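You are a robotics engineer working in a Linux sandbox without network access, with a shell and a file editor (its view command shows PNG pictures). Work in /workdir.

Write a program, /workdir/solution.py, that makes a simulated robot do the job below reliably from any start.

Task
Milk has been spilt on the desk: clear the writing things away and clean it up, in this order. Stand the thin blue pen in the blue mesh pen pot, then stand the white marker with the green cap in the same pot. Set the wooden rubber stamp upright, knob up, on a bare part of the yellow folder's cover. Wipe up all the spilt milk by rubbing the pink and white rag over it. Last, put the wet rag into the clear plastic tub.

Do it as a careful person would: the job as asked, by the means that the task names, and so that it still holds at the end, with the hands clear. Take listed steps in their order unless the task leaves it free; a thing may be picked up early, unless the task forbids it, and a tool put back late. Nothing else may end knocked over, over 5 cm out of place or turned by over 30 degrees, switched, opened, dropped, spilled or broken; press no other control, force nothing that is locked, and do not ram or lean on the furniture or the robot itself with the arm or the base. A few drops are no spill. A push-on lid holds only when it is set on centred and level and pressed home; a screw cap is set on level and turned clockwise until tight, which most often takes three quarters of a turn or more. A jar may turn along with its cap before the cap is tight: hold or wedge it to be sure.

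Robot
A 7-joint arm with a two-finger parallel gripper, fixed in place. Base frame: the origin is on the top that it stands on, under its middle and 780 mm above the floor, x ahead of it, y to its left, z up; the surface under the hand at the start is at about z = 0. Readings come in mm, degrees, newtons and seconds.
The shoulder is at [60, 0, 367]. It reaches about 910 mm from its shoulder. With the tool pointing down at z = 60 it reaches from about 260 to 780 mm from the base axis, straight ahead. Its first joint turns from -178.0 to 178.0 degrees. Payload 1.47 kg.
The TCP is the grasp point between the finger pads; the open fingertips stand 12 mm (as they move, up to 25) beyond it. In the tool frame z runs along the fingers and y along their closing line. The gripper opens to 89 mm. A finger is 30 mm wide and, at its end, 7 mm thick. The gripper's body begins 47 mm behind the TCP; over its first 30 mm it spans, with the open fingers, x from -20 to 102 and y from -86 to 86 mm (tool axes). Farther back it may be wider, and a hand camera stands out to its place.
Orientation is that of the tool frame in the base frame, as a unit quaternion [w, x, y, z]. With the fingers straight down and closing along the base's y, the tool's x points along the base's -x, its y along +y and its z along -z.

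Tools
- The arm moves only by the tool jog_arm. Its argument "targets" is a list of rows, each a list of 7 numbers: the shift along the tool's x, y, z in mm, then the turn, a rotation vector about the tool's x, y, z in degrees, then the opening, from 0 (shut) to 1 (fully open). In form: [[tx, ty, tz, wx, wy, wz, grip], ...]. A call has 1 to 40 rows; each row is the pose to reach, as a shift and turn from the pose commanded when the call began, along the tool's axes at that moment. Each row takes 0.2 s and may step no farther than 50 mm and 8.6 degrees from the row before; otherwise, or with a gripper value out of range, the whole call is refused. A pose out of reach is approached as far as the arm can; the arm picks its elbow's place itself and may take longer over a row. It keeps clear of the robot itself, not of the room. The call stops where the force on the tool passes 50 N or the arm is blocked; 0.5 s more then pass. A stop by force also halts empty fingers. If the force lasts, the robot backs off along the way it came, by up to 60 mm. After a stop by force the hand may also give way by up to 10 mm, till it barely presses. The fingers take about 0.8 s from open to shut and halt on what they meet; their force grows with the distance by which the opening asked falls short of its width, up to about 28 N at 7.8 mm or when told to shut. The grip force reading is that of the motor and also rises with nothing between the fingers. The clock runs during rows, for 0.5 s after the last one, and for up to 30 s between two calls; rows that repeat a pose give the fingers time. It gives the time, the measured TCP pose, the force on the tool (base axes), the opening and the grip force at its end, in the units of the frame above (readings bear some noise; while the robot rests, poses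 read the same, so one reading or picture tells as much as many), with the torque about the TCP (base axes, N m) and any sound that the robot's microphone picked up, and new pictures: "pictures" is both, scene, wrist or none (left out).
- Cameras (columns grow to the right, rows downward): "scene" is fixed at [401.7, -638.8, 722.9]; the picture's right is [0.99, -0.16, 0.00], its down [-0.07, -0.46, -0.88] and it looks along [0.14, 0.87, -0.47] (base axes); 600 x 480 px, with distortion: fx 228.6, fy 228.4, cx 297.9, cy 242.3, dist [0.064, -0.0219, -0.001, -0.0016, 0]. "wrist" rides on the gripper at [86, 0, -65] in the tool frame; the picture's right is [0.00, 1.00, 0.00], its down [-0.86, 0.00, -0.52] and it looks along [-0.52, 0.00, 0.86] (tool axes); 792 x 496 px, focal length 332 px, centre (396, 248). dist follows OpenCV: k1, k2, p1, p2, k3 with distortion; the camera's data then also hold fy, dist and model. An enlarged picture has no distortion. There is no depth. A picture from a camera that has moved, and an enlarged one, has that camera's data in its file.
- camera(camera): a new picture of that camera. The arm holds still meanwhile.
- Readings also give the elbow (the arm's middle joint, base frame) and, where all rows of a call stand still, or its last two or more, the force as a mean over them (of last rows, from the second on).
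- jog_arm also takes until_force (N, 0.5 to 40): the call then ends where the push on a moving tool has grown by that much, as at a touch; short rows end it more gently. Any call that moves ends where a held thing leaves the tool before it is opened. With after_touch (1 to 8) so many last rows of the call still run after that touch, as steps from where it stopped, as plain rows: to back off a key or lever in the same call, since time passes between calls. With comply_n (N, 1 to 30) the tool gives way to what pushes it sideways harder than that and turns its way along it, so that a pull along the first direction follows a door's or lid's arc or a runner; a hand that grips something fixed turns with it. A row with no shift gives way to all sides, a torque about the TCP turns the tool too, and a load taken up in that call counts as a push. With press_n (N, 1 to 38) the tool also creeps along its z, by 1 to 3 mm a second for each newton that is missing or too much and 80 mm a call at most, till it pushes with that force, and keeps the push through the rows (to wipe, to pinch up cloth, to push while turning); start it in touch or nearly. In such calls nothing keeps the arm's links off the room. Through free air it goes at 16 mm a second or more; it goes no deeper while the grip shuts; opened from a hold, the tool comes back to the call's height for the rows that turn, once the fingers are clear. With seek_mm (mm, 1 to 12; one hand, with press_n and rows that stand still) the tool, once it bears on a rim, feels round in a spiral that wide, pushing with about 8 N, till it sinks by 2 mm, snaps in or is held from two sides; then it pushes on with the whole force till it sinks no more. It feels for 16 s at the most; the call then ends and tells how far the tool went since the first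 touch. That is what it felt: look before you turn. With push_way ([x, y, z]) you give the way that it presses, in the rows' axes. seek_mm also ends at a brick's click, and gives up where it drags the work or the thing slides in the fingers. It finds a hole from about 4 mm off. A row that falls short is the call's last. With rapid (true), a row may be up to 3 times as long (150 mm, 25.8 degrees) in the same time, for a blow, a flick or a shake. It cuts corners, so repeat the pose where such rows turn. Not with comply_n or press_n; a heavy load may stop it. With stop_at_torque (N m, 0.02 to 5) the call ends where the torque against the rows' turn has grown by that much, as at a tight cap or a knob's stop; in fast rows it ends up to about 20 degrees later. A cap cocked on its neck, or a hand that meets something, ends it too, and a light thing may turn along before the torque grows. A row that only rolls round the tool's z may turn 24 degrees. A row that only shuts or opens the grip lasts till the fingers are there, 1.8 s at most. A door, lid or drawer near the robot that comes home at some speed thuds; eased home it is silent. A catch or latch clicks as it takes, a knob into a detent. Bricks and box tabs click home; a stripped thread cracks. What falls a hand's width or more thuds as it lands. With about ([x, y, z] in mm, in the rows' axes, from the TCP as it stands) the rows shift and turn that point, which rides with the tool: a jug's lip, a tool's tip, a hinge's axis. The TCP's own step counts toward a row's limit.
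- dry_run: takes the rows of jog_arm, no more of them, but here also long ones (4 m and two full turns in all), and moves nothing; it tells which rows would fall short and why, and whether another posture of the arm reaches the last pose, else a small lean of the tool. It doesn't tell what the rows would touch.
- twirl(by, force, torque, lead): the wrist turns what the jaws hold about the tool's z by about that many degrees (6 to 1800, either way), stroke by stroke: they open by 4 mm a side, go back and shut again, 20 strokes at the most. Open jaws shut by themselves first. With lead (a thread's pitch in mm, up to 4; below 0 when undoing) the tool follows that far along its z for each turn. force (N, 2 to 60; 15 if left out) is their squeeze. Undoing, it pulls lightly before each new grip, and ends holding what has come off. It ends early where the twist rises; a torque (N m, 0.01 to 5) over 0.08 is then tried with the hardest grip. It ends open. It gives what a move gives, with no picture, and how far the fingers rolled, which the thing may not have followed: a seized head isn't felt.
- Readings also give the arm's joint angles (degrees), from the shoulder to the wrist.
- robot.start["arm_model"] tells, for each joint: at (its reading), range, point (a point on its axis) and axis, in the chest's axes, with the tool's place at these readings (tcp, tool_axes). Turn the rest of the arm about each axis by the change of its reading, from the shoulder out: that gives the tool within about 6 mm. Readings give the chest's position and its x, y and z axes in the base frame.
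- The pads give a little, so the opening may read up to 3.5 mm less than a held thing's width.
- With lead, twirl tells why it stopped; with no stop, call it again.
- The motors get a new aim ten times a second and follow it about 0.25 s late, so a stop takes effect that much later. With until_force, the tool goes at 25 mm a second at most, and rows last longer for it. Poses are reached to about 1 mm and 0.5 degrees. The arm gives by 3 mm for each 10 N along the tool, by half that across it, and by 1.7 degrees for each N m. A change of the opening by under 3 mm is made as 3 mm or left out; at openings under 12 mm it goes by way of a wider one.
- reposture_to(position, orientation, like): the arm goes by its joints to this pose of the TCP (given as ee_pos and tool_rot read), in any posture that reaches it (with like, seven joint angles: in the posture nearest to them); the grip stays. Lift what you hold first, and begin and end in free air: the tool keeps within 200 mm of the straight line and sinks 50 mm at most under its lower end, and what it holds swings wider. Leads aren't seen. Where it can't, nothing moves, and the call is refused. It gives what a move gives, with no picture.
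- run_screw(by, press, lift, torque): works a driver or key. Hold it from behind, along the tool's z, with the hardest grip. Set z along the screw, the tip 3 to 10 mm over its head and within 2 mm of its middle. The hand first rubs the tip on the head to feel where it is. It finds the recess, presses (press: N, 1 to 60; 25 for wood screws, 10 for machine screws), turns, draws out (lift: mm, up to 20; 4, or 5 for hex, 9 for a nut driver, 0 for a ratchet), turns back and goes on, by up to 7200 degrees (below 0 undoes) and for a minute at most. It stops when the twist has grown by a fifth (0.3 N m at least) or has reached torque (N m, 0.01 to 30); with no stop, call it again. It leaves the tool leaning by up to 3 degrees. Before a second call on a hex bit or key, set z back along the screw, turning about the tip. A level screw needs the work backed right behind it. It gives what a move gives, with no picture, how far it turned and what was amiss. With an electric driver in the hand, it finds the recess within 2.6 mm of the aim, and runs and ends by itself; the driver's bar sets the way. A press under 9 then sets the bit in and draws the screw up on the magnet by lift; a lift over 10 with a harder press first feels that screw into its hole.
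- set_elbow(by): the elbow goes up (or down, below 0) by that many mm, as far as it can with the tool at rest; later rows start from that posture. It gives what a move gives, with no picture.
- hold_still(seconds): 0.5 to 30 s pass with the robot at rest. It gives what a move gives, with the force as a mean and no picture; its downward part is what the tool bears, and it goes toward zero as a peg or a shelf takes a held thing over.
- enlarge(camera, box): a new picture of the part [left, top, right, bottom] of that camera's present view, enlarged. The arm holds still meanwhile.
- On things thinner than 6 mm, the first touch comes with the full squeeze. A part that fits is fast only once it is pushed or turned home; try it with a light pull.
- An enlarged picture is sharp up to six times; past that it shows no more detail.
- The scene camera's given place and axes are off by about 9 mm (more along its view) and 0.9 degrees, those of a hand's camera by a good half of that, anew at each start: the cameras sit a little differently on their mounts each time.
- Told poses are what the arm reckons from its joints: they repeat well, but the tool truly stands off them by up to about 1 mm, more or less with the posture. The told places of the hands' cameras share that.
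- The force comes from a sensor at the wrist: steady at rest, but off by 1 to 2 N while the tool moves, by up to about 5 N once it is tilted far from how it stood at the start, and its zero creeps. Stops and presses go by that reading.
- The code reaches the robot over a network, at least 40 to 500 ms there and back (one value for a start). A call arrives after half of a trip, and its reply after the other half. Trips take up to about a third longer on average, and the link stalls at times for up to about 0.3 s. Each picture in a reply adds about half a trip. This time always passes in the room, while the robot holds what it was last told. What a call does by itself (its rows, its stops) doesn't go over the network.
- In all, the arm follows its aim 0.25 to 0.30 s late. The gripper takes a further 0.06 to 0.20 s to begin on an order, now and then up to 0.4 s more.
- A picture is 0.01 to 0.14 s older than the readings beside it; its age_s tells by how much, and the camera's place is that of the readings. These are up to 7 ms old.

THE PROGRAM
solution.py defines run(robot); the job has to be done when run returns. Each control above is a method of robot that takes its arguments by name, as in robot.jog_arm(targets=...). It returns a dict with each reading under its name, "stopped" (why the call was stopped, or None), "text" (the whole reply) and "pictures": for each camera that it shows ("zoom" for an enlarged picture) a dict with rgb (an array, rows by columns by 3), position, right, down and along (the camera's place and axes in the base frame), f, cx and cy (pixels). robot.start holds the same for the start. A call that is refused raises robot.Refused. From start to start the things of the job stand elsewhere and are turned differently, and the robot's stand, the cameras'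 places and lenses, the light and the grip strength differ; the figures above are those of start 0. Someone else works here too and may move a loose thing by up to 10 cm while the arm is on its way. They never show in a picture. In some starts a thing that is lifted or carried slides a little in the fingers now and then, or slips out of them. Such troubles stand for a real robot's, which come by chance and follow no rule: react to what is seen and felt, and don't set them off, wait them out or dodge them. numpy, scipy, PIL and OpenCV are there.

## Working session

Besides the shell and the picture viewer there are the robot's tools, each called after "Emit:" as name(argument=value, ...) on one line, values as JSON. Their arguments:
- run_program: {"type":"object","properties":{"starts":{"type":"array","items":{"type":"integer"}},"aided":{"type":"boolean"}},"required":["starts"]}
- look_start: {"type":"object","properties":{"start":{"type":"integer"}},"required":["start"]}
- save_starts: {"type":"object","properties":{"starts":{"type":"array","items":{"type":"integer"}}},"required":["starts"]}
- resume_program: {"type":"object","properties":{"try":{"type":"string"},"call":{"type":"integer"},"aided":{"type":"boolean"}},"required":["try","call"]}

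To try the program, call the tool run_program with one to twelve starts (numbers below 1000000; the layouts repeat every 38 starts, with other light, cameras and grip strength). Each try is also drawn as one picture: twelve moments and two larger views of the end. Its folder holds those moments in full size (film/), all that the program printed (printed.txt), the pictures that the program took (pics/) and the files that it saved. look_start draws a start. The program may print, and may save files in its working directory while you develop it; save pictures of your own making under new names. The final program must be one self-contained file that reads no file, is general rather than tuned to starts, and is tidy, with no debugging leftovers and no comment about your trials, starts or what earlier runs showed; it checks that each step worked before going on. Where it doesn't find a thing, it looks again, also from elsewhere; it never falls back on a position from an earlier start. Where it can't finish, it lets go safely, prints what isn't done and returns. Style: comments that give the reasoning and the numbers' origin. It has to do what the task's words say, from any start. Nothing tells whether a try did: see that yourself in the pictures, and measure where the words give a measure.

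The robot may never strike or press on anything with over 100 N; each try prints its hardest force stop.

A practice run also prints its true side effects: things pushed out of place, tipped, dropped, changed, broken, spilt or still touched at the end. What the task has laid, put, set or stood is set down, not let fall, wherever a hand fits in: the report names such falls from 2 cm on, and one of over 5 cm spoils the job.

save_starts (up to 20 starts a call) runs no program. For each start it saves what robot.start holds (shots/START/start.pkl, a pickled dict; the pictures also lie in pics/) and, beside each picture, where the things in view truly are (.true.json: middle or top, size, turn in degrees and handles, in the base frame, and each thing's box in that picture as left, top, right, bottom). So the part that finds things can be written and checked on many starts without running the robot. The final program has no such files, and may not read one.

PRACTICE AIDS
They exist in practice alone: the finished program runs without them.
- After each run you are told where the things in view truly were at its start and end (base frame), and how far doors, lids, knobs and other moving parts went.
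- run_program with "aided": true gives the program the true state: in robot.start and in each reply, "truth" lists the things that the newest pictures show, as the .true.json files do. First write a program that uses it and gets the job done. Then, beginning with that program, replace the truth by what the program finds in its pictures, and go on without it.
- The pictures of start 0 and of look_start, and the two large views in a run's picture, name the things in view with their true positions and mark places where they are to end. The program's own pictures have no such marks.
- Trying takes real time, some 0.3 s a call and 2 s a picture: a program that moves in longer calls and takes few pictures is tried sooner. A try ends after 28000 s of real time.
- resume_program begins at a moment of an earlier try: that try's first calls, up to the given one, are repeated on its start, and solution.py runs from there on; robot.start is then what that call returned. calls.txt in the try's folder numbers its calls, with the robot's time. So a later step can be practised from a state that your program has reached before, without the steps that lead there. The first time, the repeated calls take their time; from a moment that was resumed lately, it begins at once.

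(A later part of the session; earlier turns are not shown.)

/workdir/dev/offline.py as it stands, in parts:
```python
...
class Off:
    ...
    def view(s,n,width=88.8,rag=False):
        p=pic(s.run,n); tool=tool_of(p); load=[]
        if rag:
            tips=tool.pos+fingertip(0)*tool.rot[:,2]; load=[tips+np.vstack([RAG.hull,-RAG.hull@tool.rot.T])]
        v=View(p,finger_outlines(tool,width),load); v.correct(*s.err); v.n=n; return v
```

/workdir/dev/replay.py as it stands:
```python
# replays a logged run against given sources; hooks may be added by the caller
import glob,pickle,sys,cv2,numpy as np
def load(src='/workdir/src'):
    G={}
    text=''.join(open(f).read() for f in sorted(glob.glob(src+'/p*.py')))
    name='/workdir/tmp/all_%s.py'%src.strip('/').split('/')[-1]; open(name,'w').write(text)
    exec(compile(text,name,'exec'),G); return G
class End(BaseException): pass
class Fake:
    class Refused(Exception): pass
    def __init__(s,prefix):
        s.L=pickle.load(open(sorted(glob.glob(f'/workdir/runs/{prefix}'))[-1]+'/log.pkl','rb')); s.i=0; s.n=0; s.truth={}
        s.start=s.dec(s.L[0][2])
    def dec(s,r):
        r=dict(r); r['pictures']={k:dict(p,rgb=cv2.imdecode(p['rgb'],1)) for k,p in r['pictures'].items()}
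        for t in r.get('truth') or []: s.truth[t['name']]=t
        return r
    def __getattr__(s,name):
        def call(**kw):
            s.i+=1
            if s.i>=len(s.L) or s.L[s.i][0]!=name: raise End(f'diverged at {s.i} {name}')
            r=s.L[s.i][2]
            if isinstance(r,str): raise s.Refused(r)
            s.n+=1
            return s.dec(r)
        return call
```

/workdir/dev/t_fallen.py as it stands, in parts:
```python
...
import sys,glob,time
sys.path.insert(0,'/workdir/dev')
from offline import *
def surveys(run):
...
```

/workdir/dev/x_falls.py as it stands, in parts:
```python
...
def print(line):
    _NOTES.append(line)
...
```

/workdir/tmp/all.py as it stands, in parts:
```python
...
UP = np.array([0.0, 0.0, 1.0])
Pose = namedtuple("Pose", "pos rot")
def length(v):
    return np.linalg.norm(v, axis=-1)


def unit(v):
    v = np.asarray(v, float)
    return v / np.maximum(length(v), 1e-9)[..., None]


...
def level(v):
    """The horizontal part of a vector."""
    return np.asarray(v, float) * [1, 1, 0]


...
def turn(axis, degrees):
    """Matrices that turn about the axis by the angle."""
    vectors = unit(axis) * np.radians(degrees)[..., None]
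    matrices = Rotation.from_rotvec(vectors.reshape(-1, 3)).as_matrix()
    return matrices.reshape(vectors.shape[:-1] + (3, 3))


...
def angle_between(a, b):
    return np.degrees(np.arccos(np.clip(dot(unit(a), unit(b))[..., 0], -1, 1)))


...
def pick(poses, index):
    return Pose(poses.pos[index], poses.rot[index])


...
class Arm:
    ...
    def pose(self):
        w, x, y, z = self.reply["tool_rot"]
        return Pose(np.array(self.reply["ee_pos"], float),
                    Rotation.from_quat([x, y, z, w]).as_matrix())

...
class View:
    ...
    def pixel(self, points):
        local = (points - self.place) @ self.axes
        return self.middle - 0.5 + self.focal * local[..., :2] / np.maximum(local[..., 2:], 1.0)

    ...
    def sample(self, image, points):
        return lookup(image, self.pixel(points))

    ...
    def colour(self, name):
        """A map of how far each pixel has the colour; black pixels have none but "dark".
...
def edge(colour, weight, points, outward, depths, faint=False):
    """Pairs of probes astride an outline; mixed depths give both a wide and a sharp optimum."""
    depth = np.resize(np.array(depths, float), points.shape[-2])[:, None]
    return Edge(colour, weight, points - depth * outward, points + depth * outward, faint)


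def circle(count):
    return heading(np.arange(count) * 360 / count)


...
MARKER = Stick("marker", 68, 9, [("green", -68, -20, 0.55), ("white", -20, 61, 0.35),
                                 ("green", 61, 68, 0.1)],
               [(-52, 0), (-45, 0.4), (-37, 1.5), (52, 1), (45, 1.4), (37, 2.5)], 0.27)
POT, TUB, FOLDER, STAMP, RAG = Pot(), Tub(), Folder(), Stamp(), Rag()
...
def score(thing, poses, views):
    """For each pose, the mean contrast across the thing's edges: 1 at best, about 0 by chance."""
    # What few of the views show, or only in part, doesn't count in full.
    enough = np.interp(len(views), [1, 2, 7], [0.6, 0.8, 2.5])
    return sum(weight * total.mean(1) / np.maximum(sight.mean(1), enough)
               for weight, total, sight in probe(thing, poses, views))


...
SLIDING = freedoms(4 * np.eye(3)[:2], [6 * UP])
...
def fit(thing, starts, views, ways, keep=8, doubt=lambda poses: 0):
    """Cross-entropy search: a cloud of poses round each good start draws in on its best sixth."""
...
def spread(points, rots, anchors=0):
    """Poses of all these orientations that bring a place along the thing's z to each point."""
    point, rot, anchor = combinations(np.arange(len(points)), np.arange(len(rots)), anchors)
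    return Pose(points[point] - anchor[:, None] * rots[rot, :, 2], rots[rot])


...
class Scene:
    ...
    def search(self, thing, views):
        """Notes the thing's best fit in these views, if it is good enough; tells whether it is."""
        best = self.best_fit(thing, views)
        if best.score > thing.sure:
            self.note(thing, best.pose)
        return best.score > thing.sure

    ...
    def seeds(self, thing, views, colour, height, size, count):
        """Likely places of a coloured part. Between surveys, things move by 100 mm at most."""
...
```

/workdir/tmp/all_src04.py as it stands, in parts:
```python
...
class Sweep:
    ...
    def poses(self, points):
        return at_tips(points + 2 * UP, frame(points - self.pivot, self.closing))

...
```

```bash
cd /workdir && cat src/p3* | head -150; cat dev/x_drop.py dev/x_stages.py dev/x_log.py; cat dev/build.sh
```

```text
# ----------------------------------------------------------------------------------
# Pictures
# ----------------------------------------------------------------------------------

def lookup(image, pixels):
    """The image's values at these (column, row) places; 0 outside it."""
    flat = pixels.reshape(-1, 2).astype(np.float32)
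    if not len(flat):
        return np.zeros(pixels.shape[:-1] + image.shape[2:], image.dtype)
    # cv2.remap wants a map of two dimensions, each below 32767.
    padded = np.resize(flat, (math.ceil(len(flat) / 1024), 1024, 2))
    values = cv2.remap(image, padded, None, cv2.INTER_LINEAR).reshape((-1,) + image.shape[2:])
    return values[:len(flat)].reshape(pixels.shape[:-1] + image.shape[2:])


def blur(image, sigma):
    return cv2.GaussianBlur(image, (0, 0), sigma)


class Chart:
    """A square grid laid over the desk, for redrawing pictures as seen from straight above."""

    def __init__(self, centre, half, step):
        self.step = step
        self.corner = level(centre) - [half, half, 0]
        ticks = np.arange(0, 2 * half + step / 2, step)
        x, y = np.meshgrid(ticks, ticks)
        self.points = self.corner + np.stack([x, y, np.zeros_like(x)], -1)

    def point(self, column, row):
        return self.corner + self.step * np.stack([column, row, np.zeros_like(row)], -1)

    def cell(self, points):
        return (points - self.corner)[..., :2] / self.step

    def disc(self, diameter):
        size = 2 * round(diameter / self.step / 2) + 1
        return cv2.getStructuringElement(cv2.MORPH_ELLIPSE, (size, size))

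    def grown(self, mask, by):
        """The mask with its outline moved outward by so many mm; inward, if below 0."""
        change = cv2.dilate if by > 0 else cv2.erode
        return change(mask.astype(np.uint8), self.disc(2 * abs(by))) > 0

    def opened(self, mask, radius):
        return self.grown(self.grown(mask, -radius), radius)

    def closed(self, mask, radius):
        return self.grown(self.grown(mask, radius), -radius)

    def hull(self, mask):
        corners = cv2.convexHull(np.argwhere(mask)[:, ::-1].astype(np.int32))
        return cv2.fillConvexPoly(np.zeros(mask.shape, np.uint8), corners, 1) > 0

    def swept(self, path, radius):
        """The cells within a radius of the line through these points."""
        cells = np.round(self.cell(path)).astype(np.int32)
        line = cv2.polylines(np.zeros(self.points.shape[:2], np.uint8), [cells], False, 1)
        return self.grown(line, radius)

    def area(self, mask):
        return mask.sum() * self.step ** 2

    def depth(self, mask):
        """How far each cell lies inside the mask."""
        return ndimage.distance_transform_edt(mask) * self.step


def ramp(x, zero, one):
    """0 at the first limit and 1 at the second, level beyond both."""
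    return np.clip((x - zero) / (one - zero), 0, 1)


# How far a pixel has each colour, from red = log(R/G) and yellow = log(G/B), both 0 on the
# white paper, and light, which is 0 on the brighter parts of the picture. Measured (red,
# yellow): pen and pot (-0.27, -0.38), cap (-0.6, 0.64), folder (0.32, 1.45), wood (0.3, 0.57),
# tub (0.11, 0.03), milk (-0.01, 0.07), the rag's pink (0.5, -0.15) and ivory (0.04, 0.12),
# the desk cloth's cream (0.12, 0.28), brown (0.35, 0.3) and orange (0.26, 0.62).
COLOURS = {
    "blue": lambda red, yellow, light: ramp(yellow, -0.02, -0.26) * ramp(red, 0.05, -0.08),
    "green": lambda red, yellow, light: ramp(red, -0.15, -0.45) * ramp(yellow, 0.05, 0.25),
    "yellow": lambda red, yellow, light: (ramp(yellow - 2 * red, 0.3, 0.5) * ramp(yellow, 0.7, 0.95)
                                          * ramp(red, 0.02, 0.12)),
    "wood": lambda red, yellow, light: (ramp(yellow, 0.33, 0.45) * ramp(red, 0.16, 0.22)
                                        * ramp(yellow - 2 * red, 0.42, 0.26)),
    "lilac": lambda red, yellow, light: (ramp(yellow - red, 0.1, -0.04) * ramp(yellow, 0.24, 0.08)
                                         * ramp(red, 0.04, 0.08) * ramp(red, 0.33, 0.22)),
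    "pink": lambda red, yellow, light: (ramp(red, 0.2, 0.35) * ramp(yellow, 0.08, -0.02)
                                        * ramp(light, -1.3, -0.9)),
    "white": lambda red, yellow, light: (ramp(np.abs(red), 0.13, 0.07) * ramp(yellow, 0.23, 0.16)
                                         * ramp(yellow, -0.14, -0.06) * ramp(light, -1.1, -0.7)),
    "ivory": lambda red, yellow, light: (ramp(yellow, 0.01, 0.07) * ramp(yellow - red, -0.04, 0.02)
                                         * COLOURS["white"](red, yellow, light)),
    "milky": lambda red, yellow, light: (ramp(yellow, 0.19, 0.14) * ramp(yellow, -0.12, -0.06)
                                         * ramp(red, 0.25, 0.2) * ramp(light, -1.6, -1.2)),
    "dark": lambda red, yellow, light: (ramp(np.abs(red), 0.2, 0.1) * ramp(light, -0.5, -0.85)
                                        * ramp(np.abs(yellow), 0.3, 0.18)),
    "smooth": lambda red, yellow, light: ramp(blur(np.abs(light - blur(light, 3)), 3), 0.045, 0.02),
    "cloth": lambda red, yellow, light: ramp(red, 0.04, 0.09) * ramp(yellow, 0.14, 0.22),
}


class View:
    """One picture with its camera; the hulls round the robot and its load are blanked out."""

    def __init__(self, picture, robot=(), load=()):
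        self.rgb = np.asarray(picture["rgb"], np.uint8)
        self.focal, self.middle = picture["f"], np.array([picture["cx"], picture["cy"]])
        self.told_axes = np.stack([picture[k] for k in ("right", "down", "along")], -1)
        self.told_place = np.array(picture["position"], float)
        self.robot, self.load = robot, load
        self.correct(np.zeros(6), np.zeros(2))

    def showing_load(self):
        view = copy.copy(self)
        view.load, view.maps = (), {}
        return view

    def correct(self, mount, cast):
        """Sets the camera's mounting error (shift, and turn in degrees) and its colour cast."""
        self.place = self.told_place + self.told_axes @ mount[:3]
        self.axes = self.told_axes @ Rotation.from_rotvec(mount[3:], degrees=True).as_matrix()
        self.mount, self.cast, self.maps = mount, cast, {}

    def pixel(self, points):
        local = (points - self.place) @ self.axes
        return self.middle - 0.5 + self.focal * local[..., :2] / np.maximum(local[..., 2:], 1.0)

    def ray(self, pixels):
        local = (np.asarray(pixels, float) + 0.5 - self.middle) / self.focal
        return np.concatenate([local, np.ones_like(local[..., :1])], -1) @ self.axes.T

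    def on_plane(self, pixels, z=0.0):
        rays = self.ray(pixels)
        return self.place + rays * (z - self.place[2]) / np.minimum(rays[..., 2:], -1e-3)

    def sample(self, image, points):
        return lookup(image, self.pixel(points))

    def logs(self):
        """log(R/G), log(G/B) and the log of the brightness; a slight blur tames the grain."""
        logs = np.log(blur(self.rgb.astype(np.float32), 0.7) + 2)
        return np.dstack([logs[..., 0] - logs[..., 1], logs[..., 1] - logs[..., 2], logs.mean(2)])

    def colour(self, name):
        """A map of how far each pixel has the colour; black pixels have none but "dark".



# ---- development add-on: stages a dropped thing, to try the recovery from there ----
_LAYOUTS = {(550, -91): 0, (451, -81): 1, (580, 38): 2, (405, -429): 3, (402, -412): 4, (443, -87): 5, (445, -74): 6, (247, -371): 7, (567, -13): 8, (641, -20): 9, (393, -408): 10, (523, -95): 11, (679, 15): 12, (605, 15): 13, (583, -53): 14, (597, 0): 15, (491, -77): 16, (606, -8): 17, (488, -84): 18, (226, -353): 19, (623, 21): 20, (414, -69): 21, (474, -77): 22, (641, -38): 23, (526, -84): 24, (530, -74): 25, (500, -88): 26, (605, -65): 29, (405, 432): 28, (464, -85): 30, (284, -420): 31, (553, 7): 32, (455, -100): 33, (395, -82): 34, (416, -83): 35, (530, -88): 36, (403, -82): 37}

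def _spot(scene, where):
    tub = scene.poses[TUB]
    return {'tub': tub.pos, 'rim': tub.pos + tub.rot @ [0, 55, 0], 'wall': tub.pos + tub.rot @ [0, -85, 0], 'pot': scene.poses[POT].pos,
            'milk': scene.chart.points[scene.milk].mean(0), 'rag': scene.chart.points[scene.rag].mean(0),
            'paper': scene.in_room(-50, -50), 'cover': scene.in_room(100, -50), 'edge': scene.in_room(40, -185)}[where]
_bring = Job.bring_over
def _dropping(self, destination, target, opening):
    if _stage and self.held.name == _stage[0]:
        arm, where = self.arm, _stage[1]
        _stage.clear()
        middle = np.zeros(3) if self.held is RAG else _centre(self.held, compose(arm.pose, self.grip)) - arm.pose.pos
        rot, spot = arm.pose.rot, _spot(self.scene, where) - level(middle)
        high = 300 if self.held is RAG else 230
        arm.go(*arm.way_up(high - arm.pose.pos[2]))
        rot = turn(UP, bearing(spot) - bearing(arm.pose.pos)) @ rot
        spot = _spot(self.scene, where) - level(rot @ arm.pose.rot.T @ middle)
        arm.go(Pose(at_height(spot, high), rot))
        if self.held is not RAG:
            arm.follow(Pose(at_height(spot, 150), rot), until_force=4)
        arm.set_jaws(FULL_OPENING)
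        arm.rest(2.0)
        raise Trouble(f'STAGED {self.held.name} over {where}')
    return _bring(self, destination, target, opening)
Job.bring_over = _dropping
_stage, _whole = [], _run
def _staged(robot):
    job = Job(robot)
    job.persist(lambda: None)
    pot = job.scene.poses[POT].pos[:2]
    number = _LAYOUTS[min(_LAYOUTS, key=lambda key: length(pot - key))]
    _stage.extend(_STAGES[number])
    steps = {'pen': [job.stand_pen], 'marker': [job.stand_marker], 'stamp': [job.set_stamp], 'rag': [job.stand_pen, job.stand_marker, job.wipe_milk, job.stow_rag]}[_stage[0]]
    print('The steps:', *_stage, [job.persist(step) for step in steps])
_run = _staged
_STAGES = {0: ('stamp', 'tub'), 8: ('stamp', 'wall'), 12: ('stamp', 'rim'), 21: ('stamp', 'tub'), 4: ('stamp', 'rim')}


# ---- development add-on: logs calls, compares estimates with the truth, saves replies ----
import pickle, time, traceback
_NAMES = {PEN: ('pen', 0), MARKER: ('marker pen', 0), POT: ('pen pot', 0), TUB: ('clear tub', 90), STAMP: ('rubber stamp', 0)}
_TRUTH, _LOG, _LINES, _print = {}, [], [], print
def print(*a, **k):
    line = ' '.join(map(str, a))
    _LINES.append(line)
    if line[:3] in ('Try', 'Not', 'The', 'Tra'):
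        _print(line[:150])

np.set_printoptions(precision=1, suppress=True, linewidth=200)


class _Spy:
    def __init__(self, robot):
        self._r, self.start, self.Refused, self.n = robot, robot.start, robot.Refused, 0
        self._keep('start', {}, robot.start)

    def _keep(self, name, kw, r):
        d = dict(r)
        d['pictures'] = {k: dict(p, rgb=cv2.imencode('.png', np.asarray(p['rgb'], np.uint8))[1]) for k, p in (r.get('pictures') or {}).items() }
        _LOG.append((name, kw, d))
        for t in r.get('truth') or []:
            old = _TRUTH.get(t['name'])
            if old is not None and length(np.array(old['centre']) - t['centre']) > 4 and t['name'] in ('pen', 'pen pot', 'marker pen', 'clear tub', 'rubber stamp', 'yellow folder'):
                print(f"      TRUTH {t['name']} {old['centre']} -> {t['centre']}")
            _TRUTH[t['name']] = t

    def __getattr__(self, name):
        def call(**kw):
            try:
                r = getattr(self._r, name)(**kw)
            except self.Refused as e:
                print(f'   ? {name} REFUSED {e}')
                _LOG.append((name, kw, str(e)))
                raise
            self.n += 1
            self._keep(name, kw, r)
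            extra = {k: v for k, v in kw.items() if k not in ('targets', 'position', 'orientation', 'like', 'camera')}
            if 'ee_pos' in r and name not in ('camera', 'dry_run'):
                print(f"  {self.n:3d} t{r.get('t', 0):.0f} {name[:7]} {len(kw.get('targets', [])) or ''} {extra or ''} {np.array(r['ee_pos'])} F{np.array(r['ft_force'])} w{r['gripper_width']} {(r['stopped'] or '')[:90]} {r.get('sound') or r.get('sounds') or ''}")
            else:
                print(f"  {self.n:3d} {name} {r.get('would fall short', '')}")
            return r
        return call


def _centre(thing, pose):
    return pose.pos + {POT: 49, TUB: 30, STAMP: 39}.get(thing, 0) * pose.rot[:, 2]

_best = Scene.best_fit
def _logged_best(self, thing, views):
    t0 = time.process_time()
    best = _best(self, thing, views)
    t = _TRUTH.get(_NAMES[thing][0])
    text = ''
    if best.pose is not None:
        centre = _centre(thing, best.pose)
        text = f"at {centre} z{np.round(best.pose.rot[:, 2], 2).tolist()}" + (f" err {centre - t['centre']}" if t else '')
    print(f"      fit {thing.name} {len(views)}v {best.score:.2f} {text} {time.process_time() - t0:.1f}s")
    return best
Scene.best_fit = _logged_best

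_moved = Scene.has_moved
def _logged_moved(self, thing, close, fixed):
    out = _moved(self, thing, close, fixed)
    if out:
        text = ''
        if thing is not FOLDER:
            pose = pick(self.poses[thing], None)
            text = f"{[(round(float(score(thing, pose, [v])[0]), 2), round(float(share_in_view(thing, pose, v)[0]), 2)) for v in close + fixed]} change {[round(float(change_since(thing, pose, v, self.earlier[thing])[0]), 2) for v in fixed if self.earlier.get(thing)]}"
            t = _TRUTH.get(_NAMES[thing][0])
            text += f" err {_centre(thing, self.poses[thing]) - t['centre']}" if t else ''
        print(f"      MOVED {thing.name} {text}")
    return out
Scene.has_moved = _logged_moved

_measure = Job.measure_grip
def _logged_measure(self, views):
    before = self.grip
    _measure(self, views)
    if self.held is RAG: return
    thing, tool = self.held, self.arm.pose
    t = _TRUTH.get(_NAMES[thing][0])
    views = [v.showing_load() for v in views]
    self.scene.prepare(thing, views)
    P = pick(compose(tool, self.grip), None)
    each = [(score(thing, P, [v]), share_in_view(thing, P, v)) for v in views]
    print(f"      grip {thing.name} {_centre(thing, self.grip)} z{np.round(self.grip.rot[:, 2], 2).tolist()} {[(round(float(a[0]), 2), round(float(b[0]), 2)) for a, b in each]}" + (f" truth {(t['centre'] - tool.pos) @ tool.rot}" if t else '') + (f' REGRIP from {_centre(thing, before)}' if before is not self.grip else ''))
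Job.measure_grip = _logged_measure

_seen = Scene.milk_seen
def _logged_seen(self, views):
    out = _seen(self, views)
    print('      milk seen', len(views), 'views', [(self.chart.points[p].mean(0)[:2].round().tolist(), int(self.chart.area(p))) for p in patches(out)])
    return out
Scene.milk_seen = _logged_seen

_strokes = Sweep.strokes
def _logged_strokes(self, area, angle):
    out = _strokes(self, area, angle)
    lean = self.poses(self.hub).rot[:, 2]
    print(f"      strokes {len(out)} hub {self.hub} tilt {angle_between(lean, -UP):.0f} az {bearing(lean):.0f} joints {self.joints.round()} drawn in {length(out[1:-1] - zigzag(area, angle)).max():.0f}")
    return out
Sweep.strokes = _logged_strokes

_right = Eyes.set_right
def _logged_right(self, camera, views, mount, cast, agreeing):
    print('      calibration', camera, np.round(mount, 2).tolist(), np.round(cast.astype(float), 2).tolist(), agreeing)
    _right(self, camera, views, mount, cast, agreeing)
Eyes.set_right = _logged_right

for _class, _names in ((Eyes, ['survey']), (Job, ['take', 'put', 'choose_grip', 'recover', 'pinch_rag', 'rub', 'stow_rag', 'set_aside'])):
    for _name in _names:
        def _wrap(f, _name=_name):
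            def g(self, *a, **k):
                print(f"== {_name} {' '.join(getattr(x, 'name', '') for x in a)}")
                out = f(self, *a, **k)
                if _name == 'survey':
                    area = lambda m: None if m is None else f'{self.scene.chart.points[m].mean(0)} {m.sum() * 6.25:.0f}'
                    print('      milk', area(self.scene.milk), 'rag', area(self.scene.rag))
                if _name == 'choose_grip':
                    print(f"      cost {out[0].cost:.1f} opening {out[1]} tilt {angle_between(out[0].pose.rot[:, 2], -UP):.0f} joints {np.round(out[0].joints)}")
                return out
            return g
        setattr(_class, _name, _wrap(getattr(_class, _name)))

_recover = Job.recover
def _traced_recover(self):
    import sys
    if not isinstance(sys.exc_info()[1], Trouble):
        print(traceback.format_exc())
    _recover(self)
Job.recover = _traced_recover

_run = run
def run(robot):
    t0 = time.process_time()
    try:
        _run(_Spy(robot))
    except Exception:
        print(traceback.format_exc()); _print(traceback.format_exc()[-600:])
    finally:
        print('cpu', time.process_time() - t0)
        open('log.txt', 'w').write('\n'.join(_LINES) + '\n')
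        pickle.dump(_LOG, open('log.pkl', 'wb'))
#!/bin/bash
# build solution.py from the parts, plus optional dev add-ons
cd /workdir && cat src/p*.py "$@" > solution.py && python3 -m py_compile solution.py && wc -l solution.py
```

```bash
cd /workdir && cat src/p2*
```

```text
# ----------------------------------------------------------------------------------
# Moving the arm
# ----------------------------------------------------------------------------------

# The robot's own stand, measured in wrist pictures: a raised plate on a round foot,
# the arm's column, and a pole behind it.
STAND = [block(np.array([0.0, 53.0, 82.0]), np.eye(3), np.array([135.0, 176.0, 16.0])),
         drum(np.zeros(3), 115, 70), drum(SHOULDER, 64, 112), drum(SHOULDER, 55, 300),
         drum(np.array([-104.0, 179.0]), 35, 1200)]
NO_LOAD = np.zeros((0, 4))
GIVE = 0.3      # mm for each newton, as stated for the arm


class Arm:
    """The robot's tools, spoken to in base-frame poses and in millimetres of opening."""

    def __init__(self, robot):
        self.robot = robot
        self.reply = robot.start
        self.opening = FULL_OPENING      # as last asked
        self.load = NO_LOAD              # spheres round the held thing, in tool axes
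        self.limp = False                # whether they hang straight down instead
        self.idle_force = 0.0            # what the sensor last read upward in free air

    @property
    def pose(self):
        w, x, y, z = self.reply["tool_rot"]
        return Pose(np.array(self.reply["ee_pos"], float),
                    Rotation.from_quat([x, y, z, w]).as_matrix())

    @property
    def joints(self):
        return np.array(self.reply["joint angles"], float)

    @property
    def width(self):
        return self.reply["gripper_width"]

    def waypoints(self, path, step, step_angle=7.0):
        """Poses along straight lines from here through the path, at most a step apart."""
        legs = []
        for a, b in zip([self.pose, *path], path):
            angle = math.degrees(Rotation.from_matrix(a.rot.T @ b.rot).magnitude())
            count = max(1, math.ceil(max(length(b.pos - a.pos) / step, angle / step_angle)))
            legs.append(between(a, b, np.arange(1, count + 1) / count))
        return joined(legs)

    def rows(self, origin, poses):
        local = compose(invert(origin), poses)
        return np.column_stack([local.pos, Rotation.from_matrix(local.rot).as_rotvec(degrees=True),
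                                np.full(len(local.pos), self.opening / FULL_OPENING)]).tolist()

    def follow(self, *path, speed=170, **options):
        """Moves through the poses; tells whether nothing stopped it. A row lasts 0.2 s."""
        origin, poses = self.pose, self.waypoints(path, 0.2 * speed)
        for begin in range(0, len(poses.pos), 40):
            part = pick(poses, slice(begin, begin + 40))
            self.reply = self.robot.jog_arm(targets=self.rows(origin, part), **options)
            if self.reply["stopped"]:
                return False
            origin = pick(part, -1)
        return True

    def go(self, *path, **options):
        """Like follow, where the last pose has to be reached."""
        if not self.follow(*path, **options):
            raise Trouble("the arm was stopped: " + self.reply["stopped"])
        if length(self.pose.pos - path[-1].pos) > 10:
            raise Trouble("the arm fell short of its aim")

    def allows(self, path):
        """Whether the robot itself finds nothing against going through the poses."""
        rows = self.rows(self.pose, self.waypoints(path, 100, 30))
        return "would fall short" not in self.robot.dry_run(targets=rows)

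    def way_up(self, rise):
        """Straight up; but beside its stand the robot rises only while it also moves outward."""
        ways = [[shifted(self.pose, aside + z * UP) for z in (min(rise, 50), rise)]
                for aside in np.outer([0, 15, 30], unit(level(self.pose.pos)))]
        return next(filter(self.allows, ways), ways[0])

    def can_follow(self, path, solids, room):
        """Whether the arm gets through the poses, keeping its links so far from everything."""
        poses = self.waypoints(path, 25)
        clearance = link_gap(solids, tracked(self.joints, poses), poses)
        return clearance.min() >= room and self.allows(path)

    def touch_down(self, pose, beyond):
        """Sinks to the pose, or a little beyond, until the fingers bear on something.

        The last millimetres go at 5 mm/s, since a stop takes effect 0.25 s late. Then the tool
        rises again by as much as it has been bent. Returns how far above the pose it ends.
        """
        self.idle_force = self.rest()[2]
        if self.follow(shifted(pose, 4 * UP), speed=25, until_force=5):
            self.follow(shifted(pose, -beyond * UP), speed=5, until_force=3.5)
        push = self.rest()[2] - self.idle_force
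        if push > 2:
            self.follow(shifted(self.pose, GIVE * (push - 0.5) * UP))
        return self.pose.pos[2] - pose.pos[2]

    def set_down(self, pose):
        """Lowers the load until it is borne; tells whether that is within 12 mm of the pose.

        The folders rest on a keyboard, whose keys begin to give at under 1 N. So little shows
        only at rest, where readings scatter by 0.12 N; the last stretch is therefore made in
        half millimetres, each ending in rows that stand still.
        """
        if not self.follow(shifted(pose, 12 * UP), speed=25, until_force=5):
            return False
        free = [self.rest(1.0)[2]]
        while self.pose.pos[2] > pose.pos[2] - 12 and len(free) < 60:
            step = self.rows(self.pose, pick(shifted(self.pose, -0.5 * UP), None))
            self.reply = self.robot.jog_arm(targets=4 * step)
            force, limit = self.reply["ft_force"][2], np.median(free) + 0.35
            if self.reply["stopped"] or (force > limit and self.rest(1.0)[2] > limit):
                return True
            free.append(force)
        return False

    def wipe(self, poses, solids):
        """Slides the tips through the poses at their present height, pressing down with 6 N."""
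        for begin in range(0, len(poses.pos), 18):
            part, here = pick(poses, slice(begin, begin + 18)), self.pose
            heights = here.pos[2] - tip_drop(here.rot, 0.0) + tip_drop(part.rot, 0.0)
            path = [Pose(at_height(pos, z), rot) for pos, rot, z in zip(*part, heights)]
            if not self.can_follow(path, solids, 3):
                raise Trouble("the arm would come too near to something while wiping")
            if not self.follow(*path, speed=125, press_n=max(6 + self.idle_force, 1.0),
                               push_way=(-UP @ here.rot).tolist()):
                raise Trouble("the arm was stopped: " + self.reply["stopped"])

    def set_jaws(self, opening):
        self.opening = min(opening, FULL_OPENING)
        self.reply = self.robot.jog_arm(targets=[[0] * 6 + [self.opening / FULL_OPENING]])

    def rest(self, seconds=0.5):
        """Waits, and gives the mean force on the tool."""
        self.reply = self.robot.hold_still(seconds=seconds)
        return np.array(self.reply["ft_force"], float)

    def clearance(self, poses, solids):
        """For each pose, the least distance of the hand and its load from solids and desk."""
        solids = solids + [desk]
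        clearance = gap_at(solids, poses, np.vstack([finger_spheres(self.width), BODY_SPHERES]))
        if len(self.load):
            riding = Pose(poses.pos, np.eye(3)) if self.limp else poses
            clearance = np.minimum(clearance, gap_at(solids, riding, self.load))
        return clearance

    def way_gap(self, postures, solids):
        """The least clearance of arm, hand and load as the joints go through the postures."""
        poses, links = forward(np.vstack([np.linspace(a, b, 16)
                                          for a, b in zip(postures, postures[1:])]))
        return min(*self.clearance(poses, solids), *gap(solids + [desk], links, LINK_RADII))

    def travel(self, goal, solids):
        """Goes to a posture by the joints; tells whether there was a way.

        Where need be, the shoulder lifts the hand over things, or the upper arm leans forward,
        away from the pole, while the elbow lifts the hand.
        """
        start, ways = self.joints, [[self.joints, goal]]
        for size, (shoulder, elbow) in itertools.product((8, 16, 26, 38), ((-1, 0), (1, -1.3))):
            detour = size * np.array([0, shoulder, 0, elbow, 0, 0, 0])
            ways += [[start, start + share * (goal - start) + detour, goal]
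                     for share in (0.5, 0.25, 0.75)]
            ways += [[start, start + detour, goal + detour, goal]]
        enough = min(30, self.way_gap([start, start], solids), self.way_gap([goal, goal], solids))
        best, best_gap = None, min(enough, 4) - 2
        for way in ways:
            clearance = self.way_gap(way, solids)
            if clearance > best_gap + (0 if best is None else 4):
                best, best_gap = way, clearance
            if best_gap > enough - 4:
                break
        return best is not None and all(self.take_posture(joints, solids) for joints in best[1:])

    def take_posture(self, joints, solids):
        """Turns all joints evenly. If the robot refuses, its tool is led along the same curve."""
        path = list(map(Pose, *forward(np.linspace(self.joints, joints, 13)[1:])[0]))
        x, y, z, w = Rotation.from_matrix(path[-1].rot).as_quat().tolist()
        try:
            self.reply = self.robot.reposture_to(position=path[-1].pos.tolist(),
                                                 orientation=[w, x, y, z], like=joints.tolist())
        except self.robot.Refused:
            if not self.can_follow(path, solids, 10):
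                return False
            self.follow(*path)
        if self.reply["stopped"]:
            raise Trouble("the arm was stopped: " + self.reply["stopped"])
        return True

    def come_over(self, plan, rise, height, solids):
        """Goes straight over a plan's pose: up at `height` if it can, else at least by `rise`."""
        above = between(shifted(plan.pose, rise * UP),
                        Pose(at_height(plan.pose.pos, height), plan.pose.rot), np.linspace(0, 1, 6))
        postures = tracked(plan.joints, above)
        room = np.minimum(link_gap(solids, postures, above), self.clearance(above, solids))
        free = postures[np.minimum.accumulate(room) > 0]
        if len(free) and self.travel(free[-1], solids) and self.can_follow([plan.pose], solids, 0):
            return True
        return self.travel(plan.joints, solids)

    def carry(self, plan, rise, solids, routes):
        """Takes the load to `rise` over a plan's pose; tells whether there was a way.

        It goes on straight lines by the first route that will do: up to its first corner, aslant
        if there is room, and turning on the way to the second. It goes no higher than it must to
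        pass everything by 18 mm. Where the arm can't follow such lines, it goes by the joints.
        """
        start, goal = self.pose, shifted(plan.pose, rise * UP)
        enough = min(18, self.clearance(start, solids), self.clearance(goal, solids)) - 2
        heights = max(start.pos[2], goal.pos[2]) + np.arange(0, 160, 25)
        for (first, second), height, skip in itertools.product(routes, heights, (1, 0)):
            corners = start, Pose(first, start.rot), Pose(second, goal.rot), goal
            path = [Pose(at_height(pos, height), rot) for pos, rot in corners[skip:]] + [goal]
            if self.clearance(self.waypoints(path, 12), solids).min() >= enough \
                    and self.can_follow(path + [plan.pose], solids, 15):
                self.go(*path)
                return True
        return self.travel(plan.joints, solids) and self.can_follow([plan.pose], solids, 0)
```

```bash
cd /workdir && cat > dev/t_stand.py <<'EOF'
# scores of the standing model on all surveys
import sys,time
sys.path.insert(0,'/workdir/dev')
from offline import *
from t_fallen import surveys
class Standing:
    def __init__(s,a,b): s.a,s.b=a,b
    def edges(self, eye):
        outward, top = circle(12), np.sign(eye[:, None, 2:]) * MARKER.half * UP
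        yield edge("green", self.a, top + MARKER.radius * outward, outward, [2, 3.5])
        for part in MARKER.edges(eye):
            yield part._replace(weight=self.b * part.weight)
for run in sys.argv[1:]:
    run=run.rstrip('/').split('/')[-1]
    sv,pre=surveys(run)
    o=Off(run,pre+sv[0]); S=o.scene
    for k,nums in enumerate(sv):
        views=[o.view(n) for n in nums]; S.survey=views
        S.search(POT,views); S.poses.pop(MARKER,None); t0=time.time()
        tops=S.seeds(MARKER,views,'green',2*MARKER.half,20,4)
        line=f'{run} {k} {len(tops)}'
        if len(tops):
            starts=spread(tops-MARKER.half*UP,turn([0,1,0],np.array([0.,180])))
            b=fit(Standing(0.7,0.6),starts,views,SLIDING[:2],4)
            P=pick(b.pose,None); F=Pose(P.pos,P.rot@turn([0,1,0],180.))
            line+=f' {b.score:.2f} {b.pose.pos.round().astype(int).tolist()} up {b.pose.rot[2,2]:.0f} disc {score(Standing(1,0),P,views)[0]:.2f} side {score(MARKER,P,views)[0]:.2f} flipped {score(MARKER,F,views)[0]:.2f} pot {length(level(b.pose.pos-S.poses[POT].pos)):.0f} each {[round(float(score(Standing(0.7,0.6),P,[v])[0]),2) for v in views]} {time.time()-t0:.1f}s'
        print(line,flush=True)
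EOF
nproc; free -g | head -2; (python dev/t_stand.py 052_start5077 > tmp/s1.txt 2>&1 & python dev/t_stand.py 049_start518 > tmp/s2.txt 2>&1 & wait); cat tmp/s1.txt tmp/s2.txt
```

```text
2
               total        used        free      shared  buff/cache   available
Mem:               3           0           3           0           0           3
052_start5077 0 4 0.21 [599, 17, 68] up -1 disc 0.23 side 0.08 flipped 0.01 pot 70 each [0.0, 0.0, 0.62, 0.0, 0.0, 0.0] 0.3s
052_start5077 1 2 0.81 [584, 102, 68] up -1 disc 0.87 side 0.34 flipped 0.31 pot 152 each [0.74, 0.76, 0.79, 0.96, 0.0, 0.0] 0.2s
052_start5077 2 2 0.74 [584, 102, 68] up 1 disc 0.83 side 0.26 flipped 0.20 pot 152 each [0.68, 0.43, 1.02, 0.82, 0.0, 0.0] 0.3s
052_start5077 3 2 0.85 [584, 103, 68] up -1 disc 0.88 side 0.39 flipped 0.36 pot 152 each [0.86, 0.93, 0.75, 0.88, 0.0, 0.0] 0.3s
052_start5077 4 2 0.84 [584, 103, 68] up 1 disc 0.89 side 0.36 flipped 0.33 pot 152 each [0.65, 0.77, 1.01, 0.93, 0.0, 0.0] 0.3s
052_start5077 5 2 0.72 [584, 102, 68] up 1 disc 0.81 side 0.25 flipped 0.19 pot 152 each [0.61, 0.47, 1.02, 0.77, 0.0, 0.0] 0.3s
052_start5077 6 2 0.81 [584, 102, 68] up 1 disc 0.88 side 0.33 flipped 0.32 pot 152 each [0.72, 0.66, 1.01, 0.85, 0.0, 0.0] 0.3s
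052_start5077 7 2 0.86 [584, 103, 68] up -1 disc 0.91 side 0.38 flipped 0.31 pot 152 each [0.85, 0.81, 0.76, 1.05, 0.0, 0.0] 0.3s
052_start5077 8 2 0.73 [584, 103, 68] up 1 disc 0.84 side 0.24 flipped 0.19 pot 152 each [0.57, 0.66, 0.97, 0.72, 0.0, 0.0] 0.2s
052_start5077 9 2 0.82 [584, 102, 68] up 1 disc 0.87 side 0.34 flipped 0.28 pot 152 each [0.74, 0.67, 1.01, 0.84, 0.0, 0.0] 0.2s
049_start518 0 4 0.21 [687, 24, 68] up -1 disc 0.18 side 0.14 flipped 0.02 pot 193 each [0.02, 0.04, 0.6, 0.01, 0.0, 0.0] 0.2s
049_start518 1 4 0.21 [687, 24, 68] up -1 disc 0.18 side 0.13 flipped 0.02 pot 194 each [0.01, 0.04, 0.6, 0.0, 0.0, 0.0] 0.3s
049_start518 2 4 0.21 [687, 24, 68] up -1 disc 0.18 side 0.14 flipped 0.02 pot 194 each [0.01, 0.05, 0.61, 0.01, 0.0, 0.0] 0.3s
049_start518 3 4 0.20 [687, 23, 68] up -1 disc 0.18 side 0.13 flipped 0.02 pot 193 each [0.02, 0.03, 0.58, 0.01, 0.0, 0.0] 0.3s
049_start518 4 3 0.19 [592, -55, 68] up -1 disc 0.18 side 0.09 flipped -0.01 pot 72 each [-0.0, 0.0, 0.56, -0.0, 0.0, 0.0] 0.3s
049_start518 5 2 0.57 [520, 20, 68] up 1 disc 0.65 side 0.20 flipped 0.15 pot 103 each [0.18, 0.66, 0.87, 0.35, 0.91, 0.0] 0.3s
049_start518 6 1 0.33 [520, 19, 68] up 1 disc 0.37 side 0.13 flipped 0.11 pot 102 each [0.03, 0.19, 0.88, 0.11, 0.14, 0.0] 0.2s
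049_start518 7 3 0.74 [520, 20, 68] up 1 disc 0.83 side 0.27 flipped 0.20 pot 103 each [0.47, 0.72, 0.96, 0.7, 0.28, 0.0] 0.3s
049_start518 8 2 0.69 [520, 20, 68] up 1 disc 0.77 side 0.25 flipped 0.15 pot 103 each [0.29, 0.73, 0.89, 0.6, 0.94, 0.0] 0.3s
```

```bash
cd /workdir && cat > dev/t_stand2.py <<'EOF'
import sys,time
sys.path.insert(0,'/workdir/dev')
from offline import *
from t_fallen import surveys
np.set_printoptions(precision=2,suppress=True,linewidth=220)
tiles=[]
for run,k,xy in (('052_start5077',1,(584,102)),('052_start5077',3,(584,102)),('049_start518',5,(520,20)),('049_start518',6,(520,20))):
    sv,pre=surveys(run)
    o=Off(run,pre+sv[0]); row=[]
    for n in sv[k]:
        v=o.view(n); c=np.array([*xy,0.]); f=unit(level(v.place-c))
        pts=c+7*f+np.arange(6,135,10.)[:,None]*UP
        top=v.pixel(c+136*UP)
        print(run,n,'tilt %.0f'%angle_between(v.place-c-68*UP,UP),'green',v.sample(v.colour('green'),pts),'top',v.sample(v.logs,(c+136*UP)[None])-[*v.cast,0], v.rgb[int(np.clip(top[1],0,495)),int(np.clip(top[0],0,791))])
        m=v.pixel(c+68*UP); row.append(cv2.resize(cv2.getRectSubPix(v.rgb,(130,130),(float(m[0]),float(m[1]))),(230,230),interpolation=cv2.INTER_CUBIC))
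    tiles.append(np.hstack(row[:5]))
cv2.imwrite('/workdir/tmp/a.png',np.vstack(tiles)[...,::-1])
EOF
python dev/t_stand2.py
```

```text
052_start5077 120 tilt 11 green [0.   0.   0.   0.   0.   0.   0.   0.   0.   0.   0.   0.02 0.44] top [[-0.58  0.57  4.57]] [ 72 136  80]
052_start5077 122 tilt 16 green [0.   0.   0.   0.   0.   0.   0.   0.   0.   0.   0.   0.   0.25] top [[-0.59  0.56  4.56]] [ 73 136  82]
052_start5077 126 tilt 32 green [1.   1.   1.   1.   0.87 0.   0.   0.   0.07 0.   0.   0.   0.  ] top [[-0.65  0.64  4.44]] [ 66 128  71]
052_start5077 128 tilt 10 green [0.  0.  0.  0.  0.  0.  0.  0.  0.  0.  0.  0.  0.6] top [[-0.65  0.62  4.49]] [ 65 131  75]
052_start5077 131 tilt 31 green [0. 0. 0. 0. 0. 0. 0. 0. 0. 0. 0. 0. 0.] top [[0.02 0.07 0.  ]] [134 169 192]
052_start5077 134 tilt 23 green [0. 0. 0. 0. 0. 0. 0. 0. 0. 0. 0. 0. 0.] top [[0.02 0.07 0.  ]] [207 189 159]
052_start5077 183 tilt 11 green [0.   0.   0.   0.   0.   0.   0.   0.   0.   0.   0.   0.   0.38] top [[-0.64  0.62  4.52]] [ 70 137  79]
052_start5077 185 tilt 8 green [0.   0.   0.   0.   0.   0.   0.   0.   0.   0.   0.   0.04 0.74] top [[-0.63  0.61  4.49]] [ 68 133  76]
052_start5077 188 tilt 37 green [0.99 1.   1.   1.   0.67 0.   0.   0.   0.   0.   0.   0.   0.  ] top [[-0.63  0.59  4.54]] [ 73 139  82]
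052_start5077 191 tilt 17 green [0.16 0.31 0.67 0.57 0.   0.   0.   0.   0.   0.   0.   0.   0.36] top [[-0.67  0.64  4.54]] [ 70 142  79]
052_start5077 194 tilt 38 green [0. 0. 0. 0. 0. 0. 0. 0. 0. 0. 0. 0. 0.] top [[0.02 0.07 0.  ]] [146 190 212]
052_start5077 196 tilt 29 green [0. 0. 0. 0. 0. 0. 0. 0. 0. 0. 0. 0. 0.] top [[0.02 0.07 0.  ]] [190 174 146]
049_start518 230 tilt 19 green [0.   0.   0.   0.   0.   0.   0.   0.   0.   0.   0.   0.   0.05] top [[-0.27  0.27  4.95]] [121 160 132]
049_start518 232 tilt 29 green [0.22 0.27 0.27 0.27 0.   0.   0.   0.   0.   0.   0.   0.   0.03] top [[-0.49  0.49  4.65]] [ 82 137  89]
049_start518 235 tilt 24 green [0.45 0.72 0.74 0.68 0.03 0.   0.   0.   0.   0.   0.   0.   0.17] top [[-0.65  0.68  4.08]] [44 86 46]
049_start518 237 tilt 16 green [0.   0.   0.   0.   0.   0.   0.   0.   0.   0.   0.   0.   0.13] top [[-0.33  0.33  4.93]] [119 166 130]
049_start518 240 tilt 18 green [0.38 0.54 0.57 0.58 0.   0.   0.   0.   0.   0.   0.   0.   0.35] top [[-0.66  0.65  4.47]] [ 67 129  73]
049_start518 242 tilt 18 green [0. 0. 0. 0. 0. 0. 0. 0. 0. 0. 0. 0. 0.] top [[-0.    0.08  0.  ]] [107  76  65]
049_start518 260 tilt 24 green [0.01 0.13 0.26 0.11 0.   0.   0.   0.   0.   0.   0.   0.   0.03] top [[-0.19  0.2   5.13]] [151 184 163]
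049_start518 262 tilt 31 green [0.03 0.21 0.37 0.41 0.   0.   0.   0.   0.   0.   0.   0.   0.02] top [[-0.27  0.28  4.99]] [128 171 139]
049_start518 265 tilt 16 green [0.11 0.31 0.35 0.23 0.   0.   0.   0.   0.   0.   0.   0.   0.27] top [[-0.63  0.65  4.19]] [51 97 54]
049_start518 267 tilt 24 green [0.04 0.08 0.19 0.25 0.   0.   0.   0.   0.   0.   0.   0.   0.03] top [[-0.23  0.23  5.08]] [141 179 152]
049_start518 270 tilt 12 green [0.03 0.11 0.19 0.08 0.   0.   0.   0.   0.   0.   0.   0.   0.  ] top [[-0.    0.08  0.  ]] [ 97 123  84]
049_start518 272 tilt 27 green [0. 0. 0. 0. 0. 0. 0. 0. 0. 0. 0. 0. 0.] top [[-0.    0.08  0.  ]] [96 72 64]
```

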